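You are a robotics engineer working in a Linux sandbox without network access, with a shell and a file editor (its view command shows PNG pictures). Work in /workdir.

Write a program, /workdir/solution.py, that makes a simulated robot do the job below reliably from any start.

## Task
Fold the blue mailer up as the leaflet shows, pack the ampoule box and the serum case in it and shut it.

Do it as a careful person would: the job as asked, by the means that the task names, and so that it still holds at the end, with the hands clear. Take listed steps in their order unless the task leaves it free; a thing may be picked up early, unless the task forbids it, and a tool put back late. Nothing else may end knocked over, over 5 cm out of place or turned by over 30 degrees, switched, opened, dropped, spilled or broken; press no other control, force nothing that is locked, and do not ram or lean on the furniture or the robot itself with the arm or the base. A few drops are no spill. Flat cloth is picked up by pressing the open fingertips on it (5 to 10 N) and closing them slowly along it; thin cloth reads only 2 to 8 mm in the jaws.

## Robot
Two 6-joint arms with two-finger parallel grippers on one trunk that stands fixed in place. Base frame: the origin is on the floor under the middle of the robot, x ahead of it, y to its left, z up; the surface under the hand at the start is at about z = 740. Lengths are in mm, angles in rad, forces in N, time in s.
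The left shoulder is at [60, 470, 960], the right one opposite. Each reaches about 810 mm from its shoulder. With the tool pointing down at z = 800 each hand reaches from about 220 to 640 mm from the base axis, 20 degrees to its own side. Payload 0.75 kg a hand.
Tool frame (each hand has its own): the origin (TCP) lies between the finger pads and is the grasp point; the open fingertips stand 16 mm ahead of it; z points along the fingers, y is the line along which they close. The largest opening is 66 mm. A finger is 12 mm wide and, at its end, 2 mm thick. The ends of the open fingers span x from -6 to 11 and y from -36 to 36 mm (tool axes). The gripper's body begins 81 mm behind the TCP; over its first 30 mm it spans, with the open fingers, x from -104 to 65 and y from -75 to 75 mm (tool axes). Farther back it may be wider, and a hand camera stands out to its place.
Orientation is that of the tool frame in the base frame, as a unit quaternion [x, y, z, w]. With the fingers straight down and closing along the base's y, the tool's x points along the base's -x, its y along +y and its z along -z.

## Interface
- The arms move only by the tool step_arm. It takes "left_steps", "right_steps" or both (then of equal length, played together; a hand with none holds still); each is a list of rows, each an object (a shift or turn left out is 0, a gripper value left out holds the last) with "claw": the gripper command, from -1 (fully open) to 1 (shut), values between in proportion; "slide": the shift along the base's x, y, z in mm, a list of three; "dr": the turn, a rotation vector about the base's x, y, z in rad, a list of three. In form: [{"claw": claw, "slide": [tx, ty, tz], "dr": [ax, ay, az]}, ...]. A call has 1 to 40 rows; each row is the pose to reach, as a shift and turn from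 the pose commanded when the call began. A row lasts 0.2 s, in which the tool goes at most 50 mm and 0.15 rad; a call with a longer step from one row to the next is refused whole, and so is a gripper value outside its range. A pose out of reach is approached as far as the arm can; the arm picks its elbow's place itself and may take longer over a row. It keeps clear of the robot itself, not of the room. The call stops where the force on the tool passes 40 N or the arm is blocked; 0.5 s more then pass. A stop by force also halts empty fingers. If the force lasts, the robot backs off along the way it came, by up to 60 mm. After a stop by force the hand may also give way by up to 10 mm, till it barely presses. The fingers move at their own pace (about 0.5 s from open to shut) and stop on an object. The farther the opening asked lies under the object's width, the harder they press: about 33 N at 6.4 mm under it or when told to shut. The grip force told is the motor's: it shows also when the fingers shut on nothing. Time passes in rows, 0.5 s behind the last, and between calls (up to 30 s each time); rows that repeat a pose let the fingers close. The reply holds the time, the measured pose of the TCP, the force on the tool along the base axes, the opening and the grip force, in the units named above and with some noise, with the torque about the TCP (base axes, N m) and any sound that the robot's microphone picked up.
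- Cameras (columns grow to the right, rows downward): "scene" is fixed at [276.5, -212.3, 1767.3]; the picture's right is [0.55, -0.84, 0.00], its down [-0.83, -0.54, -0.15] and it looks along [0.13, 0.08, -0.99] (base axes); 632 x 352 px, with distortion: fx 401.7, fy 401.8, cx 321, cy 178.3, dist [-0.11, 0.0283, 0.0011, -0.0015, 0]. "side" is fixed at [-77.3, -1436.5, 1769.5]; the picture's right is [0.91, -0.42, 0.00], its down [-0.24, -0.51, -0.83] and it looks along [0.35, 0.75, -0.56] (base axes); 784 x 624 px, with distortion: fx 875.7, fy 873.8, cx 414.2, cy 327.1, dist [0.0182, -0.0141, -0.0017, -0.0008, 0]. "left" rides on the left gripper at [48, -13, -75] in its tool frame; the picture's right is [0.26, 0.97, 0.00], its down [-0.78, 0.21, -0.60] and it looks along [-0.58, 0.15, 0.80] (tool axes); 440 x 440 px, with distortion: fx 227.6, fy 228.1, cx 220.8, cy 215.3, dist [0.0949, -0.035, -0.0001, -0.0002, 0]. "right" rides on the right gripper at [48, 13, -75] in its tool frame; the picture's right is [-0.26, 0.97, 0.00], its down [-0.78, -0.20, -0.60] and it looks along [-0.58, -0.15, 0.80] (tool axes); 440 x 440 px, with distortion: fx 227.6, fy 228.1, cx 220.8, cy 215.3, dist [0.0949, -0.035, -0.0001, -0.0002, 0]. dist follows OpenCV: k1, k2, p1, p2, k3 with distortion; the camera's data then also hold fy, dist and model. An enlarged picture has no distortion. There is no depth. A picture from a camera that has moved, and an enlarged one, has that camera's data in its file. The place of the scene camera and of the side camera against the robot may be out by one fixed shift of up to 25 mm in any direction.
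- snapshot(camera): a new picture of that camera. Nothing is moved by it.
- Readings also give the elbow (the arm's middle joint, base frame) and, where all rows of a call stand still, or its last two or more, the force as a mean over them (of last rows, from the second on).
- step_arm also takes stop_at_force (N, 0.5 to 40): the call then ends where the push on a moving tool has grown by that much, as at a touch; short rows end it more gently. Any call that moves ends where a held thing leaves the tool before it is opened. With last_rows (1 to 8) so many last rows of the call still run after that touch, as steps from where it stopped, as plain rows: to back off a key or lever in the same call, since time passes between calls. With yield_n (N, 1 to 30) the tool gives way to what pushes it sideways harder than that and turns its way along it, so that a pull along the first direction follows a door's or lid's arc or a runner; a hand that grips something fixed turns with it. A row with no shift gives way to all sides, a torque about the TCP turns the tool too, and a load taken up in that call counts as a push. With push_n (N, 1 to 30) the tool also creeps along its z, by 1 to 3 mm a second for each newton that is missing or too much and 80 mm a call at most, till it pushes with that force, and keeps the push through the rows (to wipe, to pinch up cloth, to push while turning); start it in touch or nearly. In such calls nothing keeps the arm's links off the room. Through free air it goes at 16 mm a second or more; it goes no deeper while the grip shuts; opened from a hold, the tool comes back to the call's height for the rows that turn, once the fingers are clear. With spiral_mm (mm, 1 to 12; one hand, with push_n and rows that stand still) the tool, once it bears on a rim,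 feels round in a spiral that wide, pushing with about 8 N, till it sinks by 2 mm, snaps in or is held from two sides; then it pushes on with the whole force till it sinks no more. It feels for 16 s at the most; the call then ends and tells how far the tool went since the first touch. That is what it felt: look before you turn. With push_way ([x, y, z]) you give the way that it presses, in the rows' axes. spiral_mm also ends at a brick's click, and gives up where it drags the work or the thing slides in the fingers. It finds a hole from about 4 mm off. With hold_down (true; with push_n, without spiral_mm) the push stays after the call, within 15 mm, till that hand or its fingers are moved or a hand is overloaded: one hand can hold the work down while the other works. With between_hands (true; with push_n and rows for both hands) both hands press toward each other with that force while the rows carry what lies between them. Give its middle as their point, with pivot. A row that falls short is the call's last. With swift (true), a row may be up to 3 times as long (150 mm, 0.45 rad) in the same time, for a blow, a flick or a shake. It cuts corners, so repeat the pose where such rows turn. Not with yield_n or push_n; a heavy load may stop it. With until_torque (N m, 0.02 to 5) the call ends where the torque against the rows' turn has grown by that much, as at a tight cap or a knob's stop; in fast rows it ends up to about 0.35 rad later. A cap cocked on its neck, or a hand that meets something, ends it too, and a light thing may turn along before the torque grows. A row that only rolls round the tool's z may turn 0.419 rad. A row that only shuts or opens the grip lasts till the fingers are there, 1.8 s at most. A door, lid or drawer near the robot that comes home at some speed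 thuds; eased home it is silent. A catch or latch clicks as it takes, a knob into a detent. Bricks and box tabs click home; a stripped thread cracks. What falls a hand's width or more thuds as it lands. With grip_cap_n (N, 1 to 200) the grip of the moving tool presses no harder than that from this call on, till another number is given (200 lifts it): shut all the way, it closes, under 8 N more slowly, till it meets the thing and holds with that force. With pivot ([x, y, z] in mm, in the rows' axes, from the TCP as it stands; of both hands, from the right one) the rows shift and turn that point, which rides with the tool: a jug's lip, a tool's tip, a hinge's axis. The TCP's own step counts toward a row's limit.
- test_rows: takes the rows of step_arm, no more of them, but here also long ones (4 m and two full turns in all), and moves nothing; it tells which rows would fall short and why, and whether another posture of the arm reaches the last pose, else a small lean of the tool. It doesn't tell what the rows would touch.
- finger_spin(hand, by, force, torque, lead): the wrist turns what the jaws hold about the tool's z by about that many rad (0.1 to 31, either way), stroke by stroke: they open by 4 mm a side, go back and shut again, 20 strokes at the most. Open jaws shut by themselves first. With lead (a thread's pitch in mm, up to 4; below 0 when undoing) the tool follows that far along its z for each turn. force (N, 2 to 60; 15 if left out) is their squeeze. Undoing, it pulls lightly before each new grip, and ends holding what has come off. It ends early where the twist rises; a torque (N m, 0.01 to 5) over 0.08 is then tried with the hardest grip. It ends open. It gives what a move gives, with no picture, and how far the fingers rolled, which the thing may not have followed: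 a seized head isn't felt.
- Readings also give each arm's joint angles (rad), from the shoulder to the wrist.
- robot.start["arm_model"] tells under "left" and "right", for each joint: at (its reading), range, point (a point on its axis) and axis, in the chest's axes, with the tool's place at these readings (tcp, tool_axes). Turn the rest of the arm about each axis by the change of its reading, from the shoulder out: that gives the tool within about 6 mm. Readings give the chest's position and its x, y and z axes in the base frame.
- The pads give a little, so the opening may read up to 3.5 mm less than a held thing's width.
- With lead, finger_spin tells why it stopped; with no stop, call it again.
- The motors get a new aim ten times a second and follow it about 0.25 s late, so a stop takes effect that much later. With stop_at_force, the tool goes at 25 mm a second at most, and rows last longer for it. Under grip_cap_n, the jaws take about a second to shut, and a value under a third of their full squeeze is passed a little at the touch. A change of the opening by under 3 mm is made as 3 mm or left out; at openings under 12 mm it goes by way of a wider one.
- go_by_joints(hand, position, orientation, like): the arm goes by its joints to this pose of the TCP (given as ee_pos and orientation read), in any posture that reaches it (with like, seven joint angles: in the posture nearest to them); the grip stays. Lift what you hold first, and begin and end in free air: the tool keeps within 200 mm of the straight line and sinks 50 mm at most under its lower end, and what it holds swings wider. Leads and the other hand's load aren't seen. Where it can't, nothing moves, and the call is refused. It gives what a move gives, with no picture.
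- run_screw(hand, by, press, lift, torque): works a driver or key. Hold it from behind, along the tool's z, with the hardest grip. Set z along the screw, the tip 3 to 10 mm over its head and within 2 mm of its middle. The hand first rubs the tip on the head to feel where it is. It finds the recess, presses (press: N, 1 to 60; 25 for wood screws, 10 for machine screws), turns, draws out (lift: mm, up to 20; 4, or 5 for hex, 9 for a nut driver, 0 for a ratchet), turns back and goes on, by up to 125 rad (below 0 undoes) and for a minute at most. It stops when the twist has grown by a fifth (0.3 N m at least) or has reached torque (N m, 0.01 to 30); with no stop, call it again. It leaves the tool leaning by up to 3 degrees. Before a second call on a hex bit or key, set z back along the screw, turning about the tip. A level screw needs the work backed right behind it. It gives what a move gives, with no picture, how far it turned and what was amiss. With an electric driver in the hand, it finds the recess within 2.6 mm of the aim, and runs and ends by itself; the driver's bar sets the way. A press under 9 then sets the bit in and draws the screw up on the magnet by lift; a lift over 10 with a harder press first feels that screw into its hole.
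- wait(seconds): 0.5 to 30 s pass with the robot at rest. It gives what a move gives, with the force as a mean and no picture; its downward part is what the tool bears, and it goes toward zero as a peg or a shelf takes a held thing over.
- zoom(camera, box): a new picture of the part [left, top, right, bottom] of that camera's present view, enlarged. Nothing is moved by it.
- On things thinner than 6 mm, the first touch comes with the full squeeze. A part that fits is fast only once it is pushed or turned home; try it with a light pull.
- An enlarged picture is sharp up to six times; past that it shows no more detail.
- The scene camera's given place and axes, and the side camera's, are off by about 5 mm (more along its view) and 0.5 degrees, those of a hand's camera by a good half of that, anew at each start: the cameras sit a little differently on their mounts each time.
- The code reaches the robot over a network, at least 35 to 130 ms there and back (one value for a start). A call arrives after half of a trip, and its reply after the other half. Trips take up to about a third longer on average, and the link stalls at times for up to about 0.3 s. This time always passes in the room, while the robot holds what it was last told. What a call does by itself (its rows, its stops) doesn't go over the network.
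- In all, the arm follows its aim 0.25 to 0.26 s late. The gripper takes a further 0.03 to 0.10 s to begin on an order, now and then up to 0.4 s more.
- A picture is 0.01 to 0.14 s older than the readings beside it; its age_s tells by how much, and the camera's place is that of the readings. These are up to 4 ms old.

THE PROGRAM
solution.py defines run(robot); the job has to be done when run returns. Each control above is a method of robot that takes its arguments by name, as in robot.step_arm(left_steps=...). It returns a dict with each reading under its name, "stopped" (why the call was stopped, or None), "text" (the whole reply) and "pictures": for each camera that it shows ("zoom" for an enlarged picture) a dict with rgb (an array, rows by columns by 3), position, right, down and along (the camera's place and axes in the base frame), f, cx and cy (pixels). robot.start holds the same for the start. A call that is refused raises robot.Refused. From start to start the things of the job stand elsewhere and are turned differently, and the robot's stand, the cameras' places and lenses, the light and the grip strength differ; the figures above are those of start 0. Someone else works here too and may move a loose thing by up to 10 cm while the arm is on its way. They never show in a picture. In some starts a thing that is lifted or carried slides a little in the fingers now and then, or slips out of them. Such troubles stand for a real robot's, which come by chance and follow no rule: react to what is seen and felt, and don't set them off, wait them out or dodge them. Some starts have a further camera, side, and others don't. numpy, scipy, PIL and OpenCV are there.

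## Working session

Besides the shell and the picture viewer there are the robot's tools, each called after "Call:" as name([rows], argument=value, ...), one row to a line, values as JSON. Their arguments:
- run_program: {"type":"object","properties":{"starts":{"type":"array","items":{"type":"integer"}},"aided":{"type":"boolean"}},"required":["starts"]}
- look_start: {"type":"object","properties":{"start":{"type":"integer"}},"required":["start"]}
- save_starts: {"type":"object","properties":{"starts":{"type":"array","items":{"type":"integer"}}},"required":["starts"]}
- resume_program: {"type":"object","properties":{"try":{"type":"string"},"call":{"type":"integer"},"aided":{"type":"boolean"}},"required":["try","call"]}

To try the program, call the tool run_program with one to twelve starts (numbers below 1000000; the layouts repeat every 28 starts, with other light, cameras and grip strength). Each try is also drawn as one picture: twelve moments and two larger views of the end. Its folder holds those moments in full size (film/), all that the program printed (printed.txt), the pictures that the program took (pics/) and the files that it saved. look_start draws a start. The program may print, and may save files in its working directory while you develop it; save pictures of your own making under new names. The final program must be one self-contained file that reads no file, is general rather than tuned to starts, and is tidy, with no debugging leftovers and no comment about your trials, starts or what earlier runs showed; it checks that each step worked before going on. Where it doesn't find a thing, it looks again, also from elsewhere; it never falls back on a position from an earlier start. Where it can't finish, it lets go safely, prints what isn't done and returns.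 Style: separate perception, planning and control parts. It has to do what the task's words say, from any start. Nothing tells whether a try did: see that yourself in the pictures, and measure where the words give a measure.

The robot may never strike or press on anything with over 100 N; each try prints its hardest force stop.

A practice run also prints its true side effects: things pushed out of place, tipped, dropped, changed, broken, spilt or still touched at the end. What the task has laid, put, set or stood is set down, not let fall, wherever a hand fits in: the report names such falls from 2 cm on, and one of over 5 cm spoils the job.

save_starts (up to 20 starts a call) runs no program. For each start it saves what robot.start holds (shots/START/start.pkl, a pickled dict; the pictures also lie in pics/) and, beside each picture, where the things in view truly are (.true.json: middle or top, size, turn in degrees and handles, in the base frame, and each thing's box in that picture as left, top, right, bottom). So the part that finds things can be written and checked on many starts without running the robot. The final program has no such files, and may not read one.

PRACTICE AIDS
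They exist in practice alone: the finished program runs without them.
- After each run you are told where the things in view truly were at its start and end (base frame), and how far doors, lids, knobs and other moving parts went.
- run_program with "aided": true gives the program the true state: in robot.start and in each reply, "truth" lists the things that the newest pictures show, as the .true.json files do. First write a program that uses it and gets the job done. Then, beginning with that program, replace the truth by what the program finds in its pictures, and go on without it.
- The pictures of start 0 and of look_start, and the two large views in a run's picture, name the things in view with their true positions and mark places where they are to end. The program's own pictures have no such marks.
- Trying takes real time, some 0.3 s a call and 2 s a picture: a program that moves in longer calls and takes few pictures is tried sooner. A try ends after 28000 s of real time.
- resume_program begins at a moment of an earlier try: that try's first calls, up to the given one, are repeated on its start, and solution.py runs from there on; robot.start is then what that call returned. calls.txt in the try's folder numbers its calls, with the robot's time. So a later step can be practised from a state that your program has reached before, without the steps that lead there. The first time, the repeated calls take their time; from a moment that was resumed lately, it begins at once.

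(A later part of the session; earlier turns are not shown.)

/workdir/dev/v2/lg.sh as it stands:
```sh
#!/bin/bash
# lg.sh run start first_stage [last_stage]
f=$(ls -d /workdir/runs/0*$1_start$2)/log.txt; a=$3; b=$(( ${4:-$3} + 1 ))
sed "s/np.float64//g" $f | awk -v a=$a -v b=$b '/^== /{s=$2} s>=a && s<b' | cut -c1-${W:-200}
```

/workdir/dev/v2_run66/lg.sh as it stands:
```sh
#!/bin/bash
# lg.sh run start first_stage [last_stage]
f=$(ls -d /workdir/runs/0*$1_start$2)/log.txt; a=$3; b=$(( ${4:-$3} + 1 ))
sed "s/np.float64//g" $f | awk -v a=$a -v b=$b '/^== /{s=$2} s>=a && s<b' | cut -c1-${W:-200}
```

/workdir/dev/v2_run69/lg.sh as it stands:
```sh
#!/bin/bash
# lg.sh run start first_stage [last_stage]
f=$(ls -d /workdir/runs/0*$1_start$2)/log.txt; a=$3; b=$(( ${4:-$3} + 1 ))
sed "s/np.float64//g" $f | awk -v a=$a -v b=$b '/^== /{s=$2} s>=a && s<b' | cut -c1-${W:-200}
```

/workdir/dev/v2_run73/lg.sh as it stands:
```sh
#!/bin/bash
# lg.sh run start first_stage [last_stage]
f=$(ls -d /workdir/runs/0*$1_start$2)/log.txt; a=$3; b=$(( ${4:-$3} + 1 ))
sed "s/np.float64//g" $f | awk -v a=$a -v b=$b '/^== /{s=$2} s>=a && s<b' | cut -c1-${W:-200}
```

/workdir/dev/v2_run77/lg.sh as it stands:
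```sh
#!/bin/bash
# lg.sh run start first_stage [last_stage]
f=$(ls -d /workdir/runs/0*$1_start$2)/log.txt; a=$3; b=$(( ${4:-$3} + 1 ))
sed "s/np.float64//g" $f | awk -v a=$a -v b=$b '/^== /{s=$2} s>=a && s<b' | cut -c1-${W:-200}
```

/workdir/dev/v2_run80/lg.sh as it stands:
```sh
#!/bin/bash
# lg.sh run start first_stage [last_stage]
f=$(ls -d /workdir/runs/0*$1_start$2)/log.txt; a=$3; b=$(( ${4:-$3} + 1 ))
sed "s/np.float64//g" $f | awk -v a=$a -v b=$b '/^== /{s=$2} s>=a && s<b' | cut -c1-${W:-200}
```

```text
truly, at the end (base frame, mm): blue mailer middle [366.0, -54.0, 741.0], turned -90.0 degrees; ampoule box middle [371.0, -12.0, 752.0], turned 179.0 degrees; blue mailer inside top [370.0, -54.0, 743.0], turned -90.0 degrees; serum case middle [370.0, -84.0, 752.0], turned -1.0 degrees; scrap tray middle [360.0, 410.0, 755.0], turned -90.0 degrees; element middle [310.0, 555.0, 762.0], turned -90.0 degrees; clogged element middle [460.0, 560.0, 762.0], turned -90.0 degrees; blue mailer right wall top middle [365.0, -144.0, 802.0], turned to 94.1 degrees (shut 90.0, open 0.0); blue mailer right outer wall middle [365.0, -147.0, 772.0], turned to 89.6 degrees (shut 90.0, open 0.0); blue mailer right front ear middle [332.0, -144.0, 771.0], turned to 89.5 degrees (shut 90.0, open 0.0); blue mailer right inner wall middle [365.0, -140.0, 772.0], turned to 85.2 degrees (shut 90.0, open 0.0); blue mailer right lid wing middle [365.0, -136.0, 778.0], turned to 90.6 degrees (shut 90.0, open 0.0); blue mailer right back ear middle [397.0, -144.0, 770.0], turned to 89.5 degrees (shut 90.0, open 0.0); blue mailer lid middle [366.0, -54.0, 800.0], turned to 91.3 degrees (shut 90.0, open 0.0); blue mailer left wall top middle [366.0, 36.0, 802.0], turned to 94.8 degrees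 (shut 90.0, open 0.0)
truly, parts that move: blue mailer left outer wall turns from 90 (shut) to 0 (open) degrees: -0 at the start, -2.1 to 90.4 on the way, 89.6 at the end; blue mailer left wall top turns from 90 (shut) to 0 (open) degrees: 0 at the start, -2 to 98.8 on the way, 94.8 at the end; blue mailer left back ear turns from 90 (shut) to 0 (open) degrees: 0 at the start, -0.6 to 149.7 on the way, 89.5 at the end; blue mailer left inner wall turns from 90 (shut) to 0 (open) degrees: 0 at the start, 0 to 109.3 on the way, 84.5 at the end; blue mailer left front ear turns from 90 (shut) to 0 (open) degrees: -0 at the start, -1.4 to 150.2 on the way, 89.5 at the end; blue mailer back wall turns from 90 (shut) to 0 (open) degrees: -0 at the start, -0 to 91.3 on the way, 91 at the end; blue mailer left lid wing turns from 90 (shut) to 0 (open) degrees: 0 at the start, -0.6 to 172 on the way, 90.4 at the end; blue mailer front wall turns from 90 (shut) to 0 (open) degrees: 0 at the start, 0 to 135.1 on the way, 89.4 at the end
 748 look r v4 sh 0.91 0.88~0.5 at 365 -52 -90 lid=92/?
The mailer is folded, packed and shut.
 748 WITHDRAW it did not come out right
end call 751 t 1711 cpu 196

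start 69: the program ran to its end; ended at 1676 s after 758 calls; force stops 1, the hardest at 40 N; side effects: none; picture: runs/080_start69/film.png
truly, at the start (base frame, mm): blue mailer middle [320.0, -132.0, 741.0], turned -72.0 degrees; ampoule box middle [444.0, 123.0, 749.0], turned 30.0 degrees; blue mailer inside top [324.0, -130.0, 743.0], turned -72.0 degrees; serum case middle [308.0, -434.0, 749.0], turned 149.0 degrees; blue mailer left back ear middle [368.0, 6.0, 741.0], turned to 0.0 degrees (shut 90.0, open 0.0); blue mailer left wall top middle [272.0, 19.0, 741.0], turned to 0.0 degrees (shut 90.0, open 0.0); blue mailer left outer wall middle [282.0, -14.0, 741.0], turned to -0.0 degrees (shut 90.0, open 0.0); blue mailer left inner wall middle [261.0, 50.0, 741.0], turned to 0.0 degrees (shut 90.0, open 0.0); blue mailer left lid wing middle [458.0, 23.0, 741.0], turned to 0.0 degrees (shut 90.0, open 0.0); blue mailer back wall middle [405.0, -104.0, 741.0], turned to -0.0 degrees (shut 90.0, open 0.0); blue mailer left front ear middle [200.0, -48.0, 741.0], turned to -0.0 degrees (shut 90.0, open 0.0); blue mailer lid middle [489.0, -77.0, 741.0], turned to -0.0 degrees (shut 90.0, open 0.0); blue mailer right inner wall middle [379.0, -314.0, 741.0], turned to 0.0 degrees (shut 90.0, open 0.0); blue mailer right wall top middle [368.0, -282.0, 741.0], turned to 0.0 degrees (shut 90.0, open 0.0); blue mailer right front ear middle [272.0, -269.0, 741.0], turned to -0.0 degrees (shut 90.0, open 0.0); blue mailer right outer wall middle [358.0, -250.0, 741.0], turned to -0.0 degrees (shut 90.0, open 0.0)
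truly, at the end (base frame, mm): blue mailer middle [372.0, -73.0, 741.0], turned -95.0 degrees; ampoule box middle [384.0, -32.0, 752.0], turned -6.0 degrees; blue mailer inside top [376.0, -73.0, 743.0], turned -95.0 degrees; serum case middle [377.0, -97.0, 752.0], turned -5.0 degrees; scrap tray middle [360.0, 410.0, 755.0], turned -90.0 degrees; element middle [310.0, 555.0, 762.0], turned -90.0 degrees; clogged element middle [460.0, 560.0, 762.0], turned -90.0 degrees; blue mailer right wall top middle [364.0, -162.0, 802.0], turned to 94.4 degrees (shut 90.0, open 0.0); blue mailer right outer wall middle [364.0, -166.0, 772.0], turned to 89.6 degrees (shut 90.0, open 0.0); blue mailer right front ear middle [331.0, -160.0, 771.0], turned to 89.5 degrees (shut 90.0, open 0.0); blue mailer right lid wing middle [365.0, -154.0, 778.0], turned to 91.0 degrees (shut 90.0, open 0.0); blue mailer right inner wall middle [365.0, -159.0, 772.0], turned to 84.9 degrees (shut 90.0, open 0.0); blue mailer right back ear middle [396.0, -165.0, 770.0], turned to 89.5 degrees (shut 90.0, open 0.0); blue mailer lid middle [372.0, -73.0, 800.0], turned to 91.1 degrees (shut 90.0, open 0.0); blue mailer front wall middle [313.0, -68.0, 772.0], turned to 89.1 degrees (shut 90.0, open 0.0); blue mailer tuck flap middle [316.0, -68.0, 771.0], turned to 88.5 degrees (shut 90.0, open 0.0)
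truly, parts that move: blue mailer left back ear turns from 90 (shut) to 0 (open) degrees: 0 at the start, -1 to 152.8 on the way, 89.5 at the end; blue mailer left wall top turns from 90 (shut) to 0 (open) degrees: 0 at the start, -0.1 to 99.3 on the way, 94 at the end; blue mailer left outer wall turns from 90 (shut) to 0 (open) degrees: -0 at the start, -2 to 90.4 on the way, 89.6 at the end; blue mailer left inner wall turns from 90 (shut) to 0 (open) degrees: 0 at the start, 0 to 108.7 on the way, 85.2 at the end; blue mailer left lid wing turns from 90 (shut) to 0 (open) degrees: 0 at the start, 0 to 172 on the way, 91.7 at the end; blue mailer back wall turns from 90 (shut) to 0 (open) degrees: -0 at the start, -0 to 91.3 on the way, 91.2 at the end; blue mailer left front ear turns from 90 (shut) to 0 (open) degrees: -0 at the start, -1.4 to 144.6 on the way, 89.5 at the end; blue mailer lid turns from 90 (shut) to 0 (open) degrees: -0 at the start, -2.9 to 91.1 on the way, 91.1 at the end
 755 look r v4 sh 0.96 0.90~0.4 at 371 -69 -94 lid=91/?
The mailer is folded, packed and shut.
 755 WITHDRAW it did not come out right
end call 758 t 1676 cpu 141

start 64: the program ran to its end; ended at 1645 s after 778 calls; force stops 1, the hardest at 40 N; side effects: none; picture: runs/080_start64/film.png
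truly, at the start (base frame, mm): blue mailer middle [329.0, -122.0, 741.0], turned -62.0 degrees; ampoule box middle [495.0, 206.0, 749.0], turned 63.0 degrees; blue mailer inside top [332.0, -120.0, 743.0], turned -62.0 degrees; serum case middle [298.0, -428.0, 749.0], turned -44.0 degrees; blue mailer left back ear middle [353.0, 22.0, 741.0], turned to 0.0 degrees (shut 90.0, open 0.0); blue mailer left outer wall middle [271.0, -12.0, 741.0], turned to -0.0 degrees (shut 90.0, open 0.0); blue mailer left lid wing middle [438.0, 54.0, 741.0], turned to 0.0 degrees (shut 90.0, open 0.0); blue mailer left wall top middle [255.0, 18.0, 741.0], turned to 0.0 degrees (shut 90.0, open 0.0); blue mailer left inner wall middle [240.0, 47.0, 741.0], turned to 0.0 degrees (shut 90.0, open 0.0); blue mailer back wall middle [408.0, -80.0, 741.0], turned to -0.0 degrees (shut 90.0, open 0.0); blue mailer lid middle [486.0, -39.0, 741.0], turned to -0.0 degrees (shut 90.0, open 0.0); blue mailer left front ear middle [197.0, -60.0, 741.0], turned to -0.0 degrees (shut 90.0, open 0.0); blue mailer right inner wall middle [418.0, -291.0, 741.0], turned to 0.0 degrees (shut 90.0, open 0.0); blue mailer right wall top middle [403.0, -261.0, 741.0], turned to 0.0 degrees (shut 90.0, open 0.0); blue mailer tuck flap middle [560.0, 0.0, 741.0], turned to -0.0 degrees (shut 90.0, open 0.0); blue mailer right front ear middle [305.0, -266.0, 741.0], turned to -0.0 degrees (shut 90.0, open 0.0)
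truly, at the end (base frame, mm): blue mailer middle [362.0, -55.0, 742.0], turned -91.0 degrees; ampoule box middle [370.0, -19.0, 752.0], turned -3.0 degrees; blue mailer inside top [366.0, -55.0, 743.0], turned -91.0 degrees; serum case middle [369.0, -83.0, 752.0], turned 178.0 degrees; scrap tray middle [360.0, 410.0, 755.0], turned -90.0 degrees; element middle [310.0, 555.0, 762.0], turned -90.0 degrees; clogged element middle [460.0, 560.0, 762.0], turned -90.0 degrees; blue mailer right wall top middle [361.0, -145.0, 802.0], turned to 93.4 degrees (shut 90.0, open 0.0); blue mailer right outer wall middle [361.0, -149.0, 772.0], turned to 89.6 degrees (shut 90.0, open 0.0); blue mailer right inner wall middle [361.0, -141.0, 772.0], turned to 85.9 degrees (shut 90.0, open 0.0); blue mailer right lid wing middle [361.0, -136.0, 778.0], turned to 92.8 degrees (shut 90.0, open 0.0); blue mailer right back ear middle [393.0, -146.0, 770.0], turned to 89.5 degrees (shut 90.0, open 0.0); blue mailer lid middle [363.0, -55.0, 800.0], turned to 91.1 degrees (shut 90.0, open 0.0)
truly, parts that move: blue mailer left back ear turns from 90 (shut) to 0 (open) degrees: 0 at the start, -0.9 to 155.5 on the way, 89.5 at the end; blue mailer left outer wall turns from 90 (shut) to 0 (open) degrees: -0 at the start, -1.8 to 90.4 on the way, 89.6 at the end; blue mailer left lid wing turns from 90 (shut) to 0 (open) degrees: 0 at the start, -0.8 to 172 on the way, 91.5 at the end; blue mailer left wall top turns from 90 (shut) to 0 (open) degrees: 0 at the start, -2.3 to 99 on the way, 94.9 at the end; blue mailer left inner wall turns from 90 (shut) to 0 (open) degrees: 0 at the start, 0 to 108.3 on the way, 84.3 at the end; blue mailer back wall turns from 90 (shut) to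 0 (open) degrees: -0 at the start, -0 to 91.2 on the way, 91.2 at the end; blue mailer lid turns from 90 (shut) to 0 (open) degrees: -0 at the start, -2.6 to 91.1 on the way, 91.1 at the end; blue mailer left front ear turns from 90 (shut) to 0 (open) degrees: -0 at the start, -0.1 to 150.2 on the way, 89.5 at the end
 775 look r v4 sh 0.91 0.88~0.5 at 364 -57 -91 lid=91/?
The mailer is folded, packed and shut.
 775 WITHDRAW it did not come out right
end call 778 t 1645 cpu 126

start 65: the program ran to its end; ended at 1439 s after 664 calls; force stops 0; side effects: none; picture: runs/080_start65/film.png
truly, at the start (base frame, mm): blue mailer middle [317.0, -41.0, 741.0], turned -78.0 degrees; ampoule box middle [319.0, 277.0, 749.0], turned 74.0 degrees; blue mailer inside top [321.0, -40.0, 743.0], turned -78.0 degrees; serum case middle [299.0, -442.0, 749.0], turned -84.0 degrees; blue mailer right inner wall middle [358.0, -228.0, 741.0], turned to 0.0 degrees (shut 90.0, open 0.0); blue mailer right wall top middle [351.0, -196.0, 741.0], turned to 0.0 degrees (shut 90.0, open 0.0); blue mailer right outer wall middle [344.0, -162.0, 741.0], turned to -0.0 degrees (shut 90.0, open 0.0); blue mailer right back ear middle [428.0, -136.0, 741.0], turned to 0.0 degrees (shut 90.0, open 0.0); blue mailer right front ear middle [256.0, -174.0, 741.0], turned to -0.0 degrees (shut 90.0, open 0.0); blue mailer left outer wall middle [291.0, 80.0, 741.0], turned to -0.0 degrees (shut 90.0, open 0.0); blue mailer left wall top middle [284.0, 113.0, 741.0], turned to 0.0 degrees (shut 90.0, open 0.0); blue mailer left inner wall middle [276.0, 145.0, 741.0], turned to 0.0 degrees (shut 90.0, open 0.0); blue mailer left front ear middle [206.0, 53.0, 741.0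], turned to -0.0 degrees (shut 90.0, open 0.0); blue mailer left back ear middle [379.0, 91.0, 741.0], turned to 0.0 degrees (shut 90.0, open 0.0); blue mailer right lid wing middle [514.0, -105.0, 741.0], turned to 0.0 degrees (shut 90.0, open 0.0); blue mailer back wall middle [405.0, -22.0, 741.0], turned to -0.0 degrees (shut 90.0, open 0.0)
truly, at the end (base frame, mm): blue mailer middle [365.0, -55.0, 742.0], turned -93.0 degrees; ampoule box middle [374.0, -18.0, 752.0], turned -5.0 degrees; blue mailer inside top [369.0, -55.0, 743.0], turned -93.0 degrees; serum case middle [370.0, -87.0, 752.0], turned -2.0 degrees; scrap tray middle [310.0, 460.0, 755.0], turned -90.0 degrees; element middle [260.0, 605.0, 762.0], turned -90.0 degrees; clogged element middle [410.0, 610.0, 762.0], turned -90.0 degrees; blue mailer right wall top middle [361.0, -145.0, 802.0], turned to 93.6 degrees (shut 90.0, open 0.0); blue mailer right outer wall middle [361.0, -148.0, 772.0], turned to 89.6 degrees (shut 90.0, open 0.0); blue mailer right front ear middle [328.0, -143.0, 771.0], turned to 89.5 degrees (shut 90.0, open 0.0); blue mailer right inner wall middle [361.0, -141.0, 772.0], turned to 85.8 degrees (shut 90.0, open 0.0); blue mailer right lid wing middle [362.0, -135.0, 778.0], turned to 92.6 degrees (shut 90.0, open 0.0); blue mailer right back ear middle [393.0, -146.0, 770.0], turned to 89.5 degrees (shut 90.0, open 0.0); blue mailer lid middle [366.0, -55.0, 800.0], turned to 91.1 degrees (shut 90.0, open 0.0); blue mailer left wall top middle [370.0, 36.0, 802.0], turned to 94.9 degrees (shut 90.0, open 0.0)
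truly, parts that move: blue mailer right inner wall turns from 90 (shut) to 0 (open) degrees: 0 at the start, 0 to 110.5 on the way, 85.8 at the end; blue mailer right wall top turns from 90 (shut) to 0 (open) degrees: 0 at the start, 0 to 99.2 on the way, 93.6 at the end; blue mailer right outer wall turns from 90 (shut) to 0 (open) degrees: -0 at the start, -0.1 to 100.3 on the way, 89.6 at the end; blue mailer right back ear turns from 90 (shut) to 0 (open) degrees: 0 at the start, -0.5 to 142 on the way, 89.5 at the end; blue mailer right front ear turns from 90 (shut) to 0 (open) degrees: -0 at the start, -0 to 139.6 on the way, 89.5 at the end; blue mailer left outer wall turns from 90 (shut) to 0 (open) degrees: -0 at the start, -2 to 90.4 on the way, 89.6 at the end; blue mailer left wall top turns from 90 (shut) to 0 (open) degrees: 0 at the start, -1.6 to 99.1 on the way, 94.9 at the end; blue mailer left inner wall turns from 90 (shut) to 0 (open) degrees: 0 at the start, 0 to 110.3 on the way, 84.3 at the end
 661 look r v4 sh 0.97 0.85~0.4 at 366 -54 -93 lid=91/?
The mailer is folded, packed and shut.
 661 WITHDRAW it did not come out right
end call 664 t 1438 cpu 148

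start 67: the program ran to its end; ended at 1503 s after 703 calls; force stops 0; side effects: none; picture: runs/080_start67/film.png
truly, at the start (base frame, mm): blue mailer middle [295.0, -108.0, 741.0], turned -109.0 degrees; ampoule box middle [254.0, 234.0, 749.0], turned 105.0 degrees; blue mailer inside top [299.0, -109.0, 743.0], turned -109.0 degrees; serum case middle [324.0, -427.0, 749.0], turned 139.0 degrees; blue mailer left wall top middle [348.0, 41.0, 741.0], turned to 0.0 degrees (shut 90.0, open 0.0); blue mailer left inner wall middle [359.0, 72.0, 741.0], turned to 0.0 degrees (shut 90.0, open 0.0); blue mailer left outer wall middle [337.0, 9.0, 741.0], turned to -0.0 degrees (shut 90.0, open 0.0); blue mailer left front ear middle [251.0, 31.0, 741.0], turned to -0.0 degrees (shut 90.0, open 0.0); blue mailer left back ear middle [417.0, -28.0, 741.0], turned to 0.0 degrees (shut 90.0, open 0.0); blue mailer front wall middle [211.0, -78.0, 741.0], turned to 0.0 degrees (shut 90.0, open 0.0); blue mailer back wall middle [380.0, -138.0, 741.0], turned to -0.0 degrees (shut 90.0, open 0.0); blue mailer left lid wing middle [498.0, -69.0, 741.0], turned to 0.0 degrees (shut 90.0, open 0.0); blue mailer right lid wing middle [429.0, -266.0, 741.0], turned to 0.0 degrees (shut 90.0, open 0.0); blue mailer lid middle [463.0, -167.0, 741.0], turned to -0.0 degrees (shut 90.0, open 0.0); blue mailer right back ear middle [340.0, -247.0, 741.0], turned to 0.0 degrees (shut 90.0, open 0.0); blue mailer right inner wall middle [232.0, -288.0, 741.0], turned to 0.0 degrees (shut 90.0, open 0.0)
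truly, at the end (base frame, mm): blue mailer middle [365.0, -52.0, 741.0], turned -93.0 degrees; ampoule box middle [375.0, -11.0, 752.0], turned -6.0 degrees; blue mailer inside top [369.0, -52.0, 743.0], turned -93.0 degrees; serum case middle [371.0, -79.0, 752.0], turned 176.0 degrees; scrap tray middle [310.0, 460.0, 755.0], turned -90.0 degrees; element middle [260.0, 605.0, 762.0], turned -90.0 degrees; clogged element middle [410.0, 610.0, 762.0], turned -90.0 degrees; blue mailer right wall top middle [360.0, -142.0, 802.0], turned to 94.2 degrees (shut 90.0, open 0.0); blue mailer right outer wall middle [360.0, -145.0, 772.0], turned to 89.6 degrees (shut 90.0, open 0.0); blue mailer right front ear middle [327.0, -140.0, 771.0], turned to 89.5 degrees (shut 90.0, open 0.0); blue mailer right inner wall middle [360.0, -138.0, 772.0], turned to 85.1 degrees (shut 90.0, open 0.0); blue mailer right lid wing middle [361.0, -134.0, 778.0], turned to 90.6 degrees (shut 90.0, open 0.0); blue mailer right back ear middle [392.0, -144.0, 770.0], turned to 89.5 degrees (shut 90.0, open 0.0); blue mailer lid middle [365.0, -52.0, 800.0], turned to 91.1 degrees (shut 90.0, open 0.0); blue mailer left wall top middle [370.0, 38.0, 802.0], turned to 94.4 degrees (shut 90.0, open 0.0)
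truly, parts that move: blue mailer left wall top turns from 90 (shut) to 0 (open) degrees: 0 at the start, -0.3 to 99.5 on the way, 94.4 at the end; blue mailer left inner wall turns from 90 (shut) to 0 (open) degrees: 0 at the start, 0 to 109.4 on the way, 84.8 at the end; blue mailer left outer wall turns from 90 (shut) to 0 (open) degrees: -0 at the start, -2.1 to 90.4 on the way, 89.6 at the end; blue mailer left front ear turns from 90 (shut) to 0 (open) degrees: -0 at the start, -1 to 147.9 on the way, 89.5 at the end; blue mailer left back ear turns from 90 (shut) to 0 (open) degrees: 0 at the start, -0.8 to 151.4 on the way, 89.5 at the end; blue mailer front wall turns from 90 (shut) to 0 (open) degrees: 0 at the start, 0 to 134.7 on the way, 89.1 at the end; blue mailer back wall turns from 90 (shut) to 0 (open) degrees: -0 at the start, -0 to 91.3 on the way, 91.2 at the end; blue mailer left lid wing turns from 90 (shut) to 0 (open) degrees: 0 at the start, -0.4 to 172 on the way, 90.6 at the end
 700 look r v4 sh 0.97 0.91~1.3 at 367 -50 -93 lid=87/?
The mailer is folded, packed and shut.
 700 WITHDRAW it did not come out right
end call 703 t 1503 cpu 131

start 60: the program ran to its end; ended at 1953 s after 876 calls; force stops 0; side effects: none; picture: runs/080_start60/film.png
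truly, at the start (base frame, mm): blue mailer middle [302.0, -129.0, 741.0], turned -106.0 degrees; ampoule box middle [429.0, 147.0, 749.0], turned -157.0 degrees; blue mailer inside top [306.0, -131.0, 743.0], turned -106.0 degrees; serum case middle [283.0, -424.0, 749.0], turned 45.0 degrees; blue mailer left outer wall middle [336.0, -10.0, 741.0], turned to -0.0 degrees (shut 90.0, open 0.0); blue mailer left front ear middle [249.0, 7.0, 741.0], turned to -0.0 degrees (shut 90.0, open 0.0); blue mailer left wall top middle [346.0, 22.0, 741.0], turned to 0.0 degrees (shut 90.0, open 0.0); blue mailer left inner wall middle [355.0, 54.0, 741.0], turned to 0.0 degrees (shut 90.0, open 0.0); blue mailer front wall middle [216.0, -105.0, 741.0], turned to 0.0 degrees (shut 90.0, open 0.0); blue mailer left back ear middle [419.0, -42.0, 741.0], turned to 0.0 degrees (shut 90.0, open 0.0); blue mailer right back ear middle [354.0, -266.0, 741.0], turned to 0.0 degrees (shut 90.0, open 0.0); blue mailer right lid wing middle [444.0, -280.0, 741.0], turned to 0.0 degrees (shut 90.0, open 0.0); blue mailer back wall middle [388.0, -154.0, 741.0], turned to -0.0 degrees (shut 90.0, open 0.0); blue mailer right inner wall middle [249.0, -313.0, 741.0], turned to 0.0 degrees (shut 90.0, open 0.0); blue mailer right wall top middle [258.0, -281.0, 741.0], turned to 0.0 degrees (shut 90.0, open 0.0); blue mailer right outer wall middle [267.0, -249.0, 741.0], turned to -0.0 degrees (shut 90.0, open 0.0)
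truly, at the end (base frame, mm): blue mailer middle [371.0, -51.0, 741.0], turned -97.0 degrees; ampoule box middle [386.0, -1.0, 752.0], turned 172.0 degrees; blue mailer inside top [375.0, -52.0, 743.0], turned -97.0 degrees; serum case middle [376.0, -75.0, 752.0], turned 174.0 degrees; scrap tray middle [360.0, 410.0, 755.0], turned -90.0 degrees; element middle [310.0, 555.0, 762.0], turned -90.0 degrees; clogged element middle [460.0, 560.0, 762.0], turned -90.0 degrees; blue mailer right wall top middle [360.0, -141.0, 802.0], turned to 94.0 degrees (shut 90.0, open 0.0); blue mailer right outer wall middle [360.0, -144.0, 772.0], turned to 89.6 degrees (shut 90.0, open 0.0); blue mailer right front ear middle [327.0, -136.0, 771.0], turned to 89.5 degrees (shut 90.0, open 0.0); blue mailer right back ear middle [392.0, -145.0, 770.0], turned to 89.5 degrees (shut 90.0, open 0.0); blue mailer right inner wall middle [360.0, -137.0, 772.0], turned to 85.3 degrees (shut 90.0, open 0.0); blue mailer right lid wing middle [361.0, -132.0, 778.0], turned to 91.4 degrees (shut 90.0, open 0.0); blue mailer lid middle [372.0, -51.0, 800.0], turned to 91.2 degrees (shut 90.0, open 0.0); blue mailer left wall top middle [382.0, 38.0, 802.0], turned to 94.0 degrees (shut 90.0, open 0.0)
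truly, parts that move: blue mailer left outer wall turns from 90 (shut) to 0 (open) degrees: -0 at the start, -2.1 to 90.4 on the way, 89.6 at the end; blue mailer left front ear turns from 90 (shut) to 0 (open) degrees: -0 at the start, -1.4 to 150 on the way, 89.5 at the end; blue mailer left wall top turns from 90 (shut) to 0 (open) degrees: 0 at the start, -0.2 to 99.5 on the way, 94 at the end; blue mailer left inner wall turns from 90 (shut) to 0 (open) degrees: 0 at the start, 0 to 110.3 on the way, 85.1 at the end; blue mailer front wall turns from 90 (shut) to 0 (open) degrees: 0 at the start, 0 to 134.9 on the way, 89.3 at the end; blue mailer left back ear turns from 90 (shut) to 0 (open) degrees: 0 at the start, -0.8 to 156.5 on the way, 89.5 at the end; blue mailer right back ear turns from 90 (shut) to 0 (open) degrees: 0 at the start, -1.2 to 143.2 on the way, 89.5 at the end; blue mailer right lid wing turns from 90 (shut) to 0 (open) degrees: 0 at the start, -6 to 172 on the way, 91.4 at the end
 873 look r v4 sh 0.97 0.91~0.4 at 371 -45 -96 lid=91/?
The mailer is folded, packed and shut.
 873 WITHDRAW it did not come out right
end call 876 t 1953 cpu 153

start 62: the program ran to its end; ended at 1298 s after 593 calls; force stops 0; side effects: none; picture: runs/080_start62/film.png
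truly, at the start (base frame, mm): blue mailer middle [376.0, -97.0, 741.0], turned -110.0 degrees; ampoule box middle [589.0, 214.0, 749.0], turned 48.0 degrees; blue mailer inside top [380.0, -98.0, 743.0], turned -110.0 degrees; serum case middle [449.0, -469.0, 749.0], turned -168.0 degrees; blue mailer right inner wall middle [312.0, -277.0, 741.0], turned to 0.0 degrees (shut 90.0, open 0.0); blue mailer right wall top middle [324.0, -246.0, 741.0], turned to 0.0 degrees (shut 90.0, open 0.0); blue mailer right back ear middle [421.0, -236.0, 741.0], turned to 0.0 degrees (shut 90.0, open 0.0); blue mailer right outer wall middle [335.0, -214.0, 741.0], turned to -0.0 degrees (shut 90.0, open 0.0); blue mailer right lid wing middle [510.0, -255.0, 741.0], turned to 0.0 degrees (shut 90.0, open 0.0); blue mailer right front ear middle [254.0, -177.0, 741.0], turned to -0.0 degrees (shut 90.0, open 0.0); blue mailer back wall middle [461.0, -127.0, 741.0], turned to -0.0 degrees (shut 90.0, open 0.0); blue mailer left front ear middle [332.0, 42.0, 741.0], turned to -0.0 degrees (shut 90.0, open 0.0); blue mailer lid middle [544.0, -156.0, 741.0], turned to -0.0 degrees (shut 90.0, open 0.0); blue mailer front wall middle [292.0, -67.0, 741.0], turned to 0.0 degrees (shut 90.0, open 0.0); blue mailer left outer wall middle [418.0, 20.0, 741.0], turned to -0.0 degrees (shut 90.0, open 0.0); blue mailer left wall top middle [429.0, 52.0, 741.0], turned to 0.0 degrees (shut 90.0, open 0.0)
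truly, at the end (base frame, mm): blue mailer middle [383.0, -55.0, 741.0], turned -92.0 degrees; ampoule box middle [390.0, -17.0, 752.0], turned -7.0 degrees; blue mailer inside top [387.0, -55.0, 743.0], turned -92.0 degrees; serum case middle [449.0, -469.0, 749.0], turned -168.0 degrees; scrap tray middle [410.0, 460.0, 755.0], turned -90.0 degrees; element middle [360.0, 605.0, 762.0], turned -90.0 degrees; blue mailer right lid wing middle [441.0, -162.0, 861.0], turned to -2.1 degrees (shut 90.0, open 0.0); blue mailer right wall top middle [379.0, -145.0, 803.0], turned to 88.6 degrees (shut 90.0, open 0.0); clogged element middle [510.0, 610.0, 762.0], turned -90.0 degrees; blue mailer right outer wall middle [379.0, -148.0, 772.0], turned to 89.5 degrees (shut 90.0, open 0.0); blue mailer right front ear middle [346.0, -144.0, 771.0], turned to 89.5 degrees (shut 90.0, open 0.0); blue mailer right inner wall middle [380.0, -141.0, 773.0], turned to 90.8 degrees (shut 90.0, open 0.0); blue mailer right back ear middle [413.0, -146.0, 771.0], turned to 89.5 degrees (shut 90.0, open 0.0); blue mailer tuck flap middle [447.0, -58.0, 944.0], turned to 0.0 degrees (shut 90.0, open 0.0); blue mailer lid middle [444.0, -58.0, 860.0], turned to -0.9 degrees (shut 90.0, open 0.0); blue mailer left lid wing middle [449.0, 47.0, 861.0], turned to 1.2 degrees (shut 90.0, open 0.0)
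truly, parts that move: blue mailer right inner wall turns from 90 (shut) to 0 (open) degrees: 0 at the start, 0 to 109.3 on the way, 90.8 at the end; blue mailer right wall top turns from 90 (shut) to 0 (open) degrees: 0 at the start, 0 to 98.8 on the way, 88.6 at the end; blue mailer right back ear turns from 90 (shut) to 0 (open) degrees: 0 at the start, -1.3 to 142.1 on the way, 89.5 at the end; blue mailer right outer wall turns from 90 (shut) to 0 (open) degrees: -0 at the start, -0.1 to 102.6 on the way, 89.5 at the end; blue mailer right lid wing turns from 90 (shut) to 0 (open) degrees: 0 at the start, -5.6 to 32.2 on the way, -2.1 at the end; blue mailer right front ear turns from 90 (shut) to 0 (open) degrees: -0 at the start, -0.5 to 141.9 on the way, 89.5 at the end; blue mailer back wall turns from 90 (shut) to 0 (open) degrees: -0 at the start, -0 to 91.3 on the way, 89.4 at the end; blue mailer left front ear turns from 90 (shut) to 0 (open) degrees: -0 at the start, -0.5 to 147.9 on the way, 89.5 at the end
Stopped while packing the ampoule box: the ampoule box is not where it was.
Not done: packing the ampoule box; packing the serum case; folding the lid's flaps; shutting the lid.
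 591 WITHDRAW the ampoule box is not where it was
end call 593 t 1298 cpu 142
```

```bash
cd /workdir/dev/v2; W=170 ./lg.sh 80 62 9 | cut -c1-170 | head -70
```

```text
== 9 packing the ampoule box (call 494, t 1134)
 500 look l v2 sh 0.96 at 383 -58 -92
 503  ampoule box [557. 255. 749.] 53 None
 506  ampoule box [556.  251.5 749. ] 54 None
 509  ampoule box [556.  251.5 749. ] 55 None
 513 grip 50.2 held (array([ 4.8, -0.7,  9.1]), '0') None
 515 grip 50.2 held (array([ 4.8, -0.7,  9.1]), '1') None
 517 grip 50.2 held (array([ 4.8, -0.7,  9.1]), '0') None
 520 grip 50.2 held (array([ 4.8, -0.7,  9.1]), '0') None
 522 grip 50.2 held (array([ 4.8, -0.7,  9.1]), '0') None
 529  ampoule box [388.4 -28.7 752. ] -3 None
 534 look r v2 sh 0.91 at 383 -58 -93
 534 > right shove (<<run_path>.Block object at 0x7f5fe05c99d0>, -14)
 541 look r v2 sh 0.92 at 383 -59 -93
 543  ampoule box None None
 543 WITHDRAW the ampoule box is not where it was
 549 look r v2 sh 0.90 at 383 -59 -93
 549 > right shove (<<run_path>.Block object at 0x7f5fe05c99d0>, -14)
 556 look r v2 sh 0.92 at 383 -59 -93
 558  ampoule box None None
 558 WITHDRAW the ampoule box is not where it was
 564 look r v2 sh 0.91 at 383 -58 -93
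 564 > right shove (<<run_path>.Block object at 0x7f5fe05c99d0>, -14)
 571 look r v2 sh 0.92 at 383 -59 -93
 573  ampoule box None None
 573 WITHDRAW the ampoule box is not where it was
 579 look r v2 sh 0.91 at 383 -59 -93
 579 > right shove (<<run_path>.Block object at 0x7f5fe05c99d0>, -14)
 586 look r v2 sh 0.92 at 383 -58 -93
 588  ampoule box None None
 588 WITHDRAW the ampoule box is not where it was
Stopped while packing the ampoule box: the ampoule box is not where it was.
Not done: packing the ampoule box; packing the serum case; folding the lid's flaps; shutting the lid.
 591 WITHDRAW the ampoule box is not where it was
end call 593 t 1298 cpu 142
```

```bash
cd /workdir/dev/v2 && W=170 ./lg.sh 80 44 7 | cut -c1-170 | tail -50; echo; W=170 ./lg.sh 80 62 7 | cut -c1-170 | tail -22
```

```text
 369 > left cinch 
 382 look r v2 sh 0.95 0.96~0.5 0.92~0.2 0.91~0.5 0.90~1.0 at 387 -57 -88 front=88/? back=87/? RW=17/? RO=34/? RI=23/?
 382 > right bend_wing ((-26.555062751313724),)
 392 look r v2 sh 0.91 0.94~0.5 0.96~0.2 0.57~1.4 0.91~0.8 at 388 -58 -88 front=87/? back=88/? RW=-3/? RO=21/? RI=45/?
 392 > right rolls
 392 > right roll_side 
 406 look r v2 sh 0.94 0.95~0.5 0.94~0.2 0.83~0.4 0.86~0.9 at 387 -57 -88 front=88/? back=88/? RW=-3/? RO=49/? RI=89/?
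 406 > right rolls
 406 > right roll_side 
   STOPPED call 410 stopped in row 6 (right hand): the force on the tool passed its limit at 40 N (the readings are from after the [-0.8, 1.7, 3.0] [2.4, 4.3, 6.4] ['roll
 410 WITHDRAW stopped in row 6 (right hand): the force on the tool passed its limit at 40 N (the reading
 420 look r v2 sh 0.96 0.96~0.4 0.94~0.3 0.88~0.4 0.91~0.6 at 386 -63 -87 front=69/? back=62/? RW=-1/? RO=47/? RI=90/?
 424 look r v2 sh 0.88 at 386 -63 -87
 425 > right holds floor middle
 432 look l v2 sh 0.93 0.95~0.7 0.96~0.3 at 387 -62 -87 front=69/? back=62/?
 432 > left cinch 
 444 look r v2 sh 0.96 0.97~0.3 0.93~0.2 0.92~0.4 0.92~0.5 at 387 -62 -87 front=86/? back=84/? RW=-2/? RO=42/? RI=91/?
 444 > left trims from opening 26.9
 447 look r v2 sh 0.95 0.96~0.4 0.91~0.2 0.91~0.4 0.94~0.8 at 387 -62 -87 front=87/? back=88/? RW=-2/? RO=40/? RI=92/?
 447 > right rolls
 447 > right roll_side 
   STOPPED call 451 stopped in row 6 (right hand): the force on the tool passed its limit at 40 N (the readings are from after the [0.5, 1.0, 1.0] [1.8, 3.4, 7.1] ['roll'
 451 WITHDRAW stopped in row 6 (right hand): the force on the tool passed its limit at 40 N (the reading
 461 look r v2 sh 0.92 0.96~0.4 0.84~0.3 0.67~0.5 0.89~0.6 at 382 -73 -84 front=69/? back=62/? RW=-1/? RO=44/? RI=73/?
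 465 look r v2 sh 0.92 at 383 -73 -84
 466 > left holds outer wall
 476 look r v2 sh 0.95 at 383 -73 -84
 477 > left holds outer wall
 487 look r v2 sh 0.94 at 380 -68 -84
 488 > left holds outer wall
 498 look r v2 sh 0.95 at 381 -67 -84
 499 > left holds outer wall
 509 look r v2 sh 0.95 at 381 -67 -84
 510 > right holds floor middle
 517 look l v2 sh 0.88 0.87~0.7 0.95~0.3 at 381 -67 -84 front=68/? back=60/?
 517 > left cinch 
 528 look r v2 sh 0.91 0.97~0.3 0.88~0.2 0.71~0.4 0.94~0.5 at 380 -67 -84 front=85/? back=82/? RW=-3/? RO=33/? RI=78/?
 528 > left trims from opening 30.2
 532 look r v2 sh 0.90 0.95~0.5 0.93~0.2 0.66~0.5 0.94~0.8 at 380 -67 -84 front=86/? back=84/? RW=-2/? RO=25/? RI=81/?
 532 > left trims from opening 24.1
 536 look r v2 sh 0.90 0.96~0.5 0.93~0.2 0.64~0.5 0.95~0.8 at 380 -67 -84 front=85/? back=86/? RW=-2/? RO=20/? RI=81/?
 536 > right rolls
 536 > right roll_side 
 547 look r v2 sh 0.92 0.95~0.4 0.91~0.2 0.77~0.6 0.92~0.7 at 381 -67 -84 front=86/? back=89/? RW=-3/? RO=46/? RI=71/?
 547 > right rolls
 547 > right roll_side 
 561 look r v2 sh 0.96 0.97~0.3 0.97~0.2 0.85~0.3 0.91~0.5 at 382 -66 -84 front=86/? back=89/? RW=-3/? RO=90/? RI=180/?
 561 > right seat (0,)
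   call 565 heard: click, click
 569 look r v2 sh 0.96 0.96~0.5 0.97~0.2 0.85~0.3 0.91~0.8 at 381 -66 -84 front=86/? back=89/? RW=-2/? RO=89/? RI=180/?

 358 look l v2 sh 0.92 0.94~0.7 0.93~0.3 at 375 -48 -89 front=56/? back=51/?
 358 > left cinch 
 370 look r v2 sh 0.89 0.93~0.3 0.74~0.3 0.90~0.5 0.91~0.6 at 375 -49 -89 front=91/? back=84/? RW=12/? RO=35/? RI=20/?
 370 > right bend_wing ((-22.487403154124724),)
 380 look r v2 sh 0.89 0.95~0.5 0.71~0.3 0.91~0.5 0.94~0.8 at 375 -49 -89 front=91/? back=85/? RW=-2/? RO=35/? RI=21/?
 380 > left trims from opening 23.4
 384 look r v2 sh 0.86 0.91~0.8 0.66~0.3 0.94~0.5 0.79~1.4 at 375 -49 -89 front=86/? back=90/? RW=1/? RO=35/? RI=21/?
 384 > right rolls
 384 > right roll_side 
   call 390 heard: click, click
 398 look r v2 sh 0.89 0.95~0.8 0.70~0.4 0.89~0.9 0.92~0.8 at 376 -45 -89 front=88/? back=89/? RW=-2/? RO=89/? RI=180/?
 398 > right seat (0,)
 412 look r v4 sh 0.69 0.53~0.6 0.86~0.2 0.79~0.5 0.39~0.8 at 378 -50 -90 front=87/? back=90/? RW=-2/? RO=90/? RI=180/?
 412 WITHDRAW the mailer is not clearly seen
 420 look r v2 sh 0.93 0.95~0.7 0.75~0.4 0.90~1.0 0.94~0.8 at 377 -49 -90 front=88/? back=89/? RW=-2/? RO=89/? RI=180/?
 424 look r v2 sh 0.94 at 378 -49 -90
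 425 > left holds outer wall
 429 > right holds wall top
 440 look r v2 sh 0.95 at 381 -58 -91
 440 > left holds floor end
 442 glance sh 0.64
 447 look r v2 sh 0.88 0.90~0.6 0.70~0.4 0.93~0.8 0.91~0.7 at 383 -58 -92 front=88/? back=88/? RW=-2/? RO=90/? RI=180/?
```

```bash
cd /workdir/dev/v2 && python3 show.py 80:62 528 529 542 543 && ls /workdir/runs/080_start62/pics | tail -30 | tr '\n' ' '; sed -n 330,400p c_see.py
```

```text
612_right.json 612_right.png 613_zoom.json 613_zoom.png 614_right.json 614_right.png 619_zoom.json 619_zoom.png 620_right.json 620_right.png 626_zoom.json 626_zoom.png 627_right.json 627_right.png 628_zoom.json 628_zoom.png 629_right.json 629_right.png 634_zoom.json 634_zoom.png 635_right.json 635_right.png 642_zoom.json 642_zoom.png 643_right.json 643_right.png 644_zoom.json 644_zoom.png 645_right.json 645_right.png         """Border points that are seen where the model has them, less those that are missed."""
        total = 0.0
        for view in views:
            _, _, px, normal = view.borders(mailer, self.eye(view), only)
            where, seen, plain = view.match(px, normal, reach)
            total += (seen * (1.6 - (where / (reach + 1)) ** 2) - 0.6 * (plain | seen)).sum()
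        return total

    def settle(self, views, mailer, doubts):
        """Fits the mailer from a guess; each doubt lists the ways in which some creases may stand, and the best is taken."""
        doubted = carried_by(name for ways in doubts for name in ways[0])
        sure = [name for name in NAMES if name not in doubted]
        give = {name: 3.0 if abs(mailer.angles[name]) > 3 or name in doubted else 0.7 for name in self.CREASES}
        mailer = self.refine(views, mailer, 8, give, [18, 10, 5], sure).mailer
        for ways in doubts:
            moving = carried_by(ways[0])
            mailer = max((mailer.folded(way) for way in ways), key=lambda m: self.score(views, m, moving))
        return self.refine(views, mailer, 3, give, [8, 5, 3, 3])

    def doubt_misfits(self, views, fit):
        """Doubts the creases whose panels are not seen where the fit has them."""
        amiss = dict.fromkeys(name.replace('inner', 'outer') for name in self.CREASES if fit.amiss(name))
        return max(fit, self.settle(views, fit.mailer, [crease_ways(name) for name in amiss]), key=Fit.merit) if amiss else fit

    def regain(self, views, guess, doubts, table):
        """Seeks the mailer anew: it may have been pushed or turned, and its walls and lid may have sprung back."""
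        stances = [{}]
        if guess.angles['right outer'] > 80:
            stances += [{'lid': angle} for angle in (0, 48, 90) if abs(angle - guess.angles['lid']) > 15]
        elif guess.angles['back'] > 10:
            stances += [{'back': angle} for angle in (5, 25, 45, 60, 75, 89)]
        give = {name: 9.0 if guess.angles[name] > 10 else 1.0 for name in self.CREASES}
        starts = [self.search(table, guess.folded(stance), 150, 51)[0] for stance in stances]
        starts += [starts[0].moved([0, 0, rad(turn)]) for turn in (-9, 9)]
        fits = sorted((self.refine(views, start, 15, give, [24, 16, 10, 6, 4]) for start in starts), key=Fit.merit)
        return max((self.doubt_misfits(views, self.settle(views, fit.mailer, doubts)) for fit in fits[-3:]), key=Fit.merit)

    def follow(self, views, guess, doubts, whole_table):
        """As settle; where the mailer isn't as guessed, it is sought in the view that whole_table gives."""
        fit = self.settle(views, guess, doubts)
        if fit.share() < 0.62:
            fit = max(fit, self.regain(views, guess, doubts, whole_table()), key=Fit.merit)
        return self.doubt_misfits(views, fit)

    def spot(self, views, name):
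        """The place on the table with most of the thing's colour, or None."""
        found = []
        for view in views:
            table = TableMap(view, self.eye(view), TABLE_Z + 15)
            paint = cv2.morphologyEx(table.of(view.paints()[name]), cv2.MORPH_OPEN, np.ones((2, 2)))
            found.append(table.best(cv2.GaussianBlur(paint * (table.x < 680), (0, 0), 7)))
        amount, x, y = max(found)
        return np.array([x, y, TABLE_Z + 10]) if amount > 0.04 else None

    def block(self, views, name, near):
        """The thing as it lies near a place, flat or on its long side, or None."""
        length, width, height = GOODS[name]
        floor = TABLE_Z + BOARD * (self.mailer.distance(near[None] * [1, 1, 0] + UP * TABLE_Z)[0] < 1)
        judge, found = Silhouettes(views, [self.eye(view) for view in views], name, self.mailer, near), []
        for size, favour in (((length, width, height), 1.0), ((length, height, width), 0.93)):
            def block(x):
                return Block(lying(near[0] + x[0], near[1] + x[1], floor + size[2] / 2, x[2]), size)

            starts = sorted(itertools.product(*[range(-36, 37, 18)] * 2, range(0, 180, 20)), key=lambda x: -judge.value(block(x)))
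            for start in starts[:3]:
                x, value = climb(lambda x: judge.value(block(x)), np.array(start, float), [8, 8, 8], 5)
                found.append((value * favour, block(x)))
        best = max(found, key=lambda pair: pair[0])[1]
        pro, contra = judge.cover(best)
        return best if pro > 0.2 * length * width and contra < 0.3 * pro else None
```

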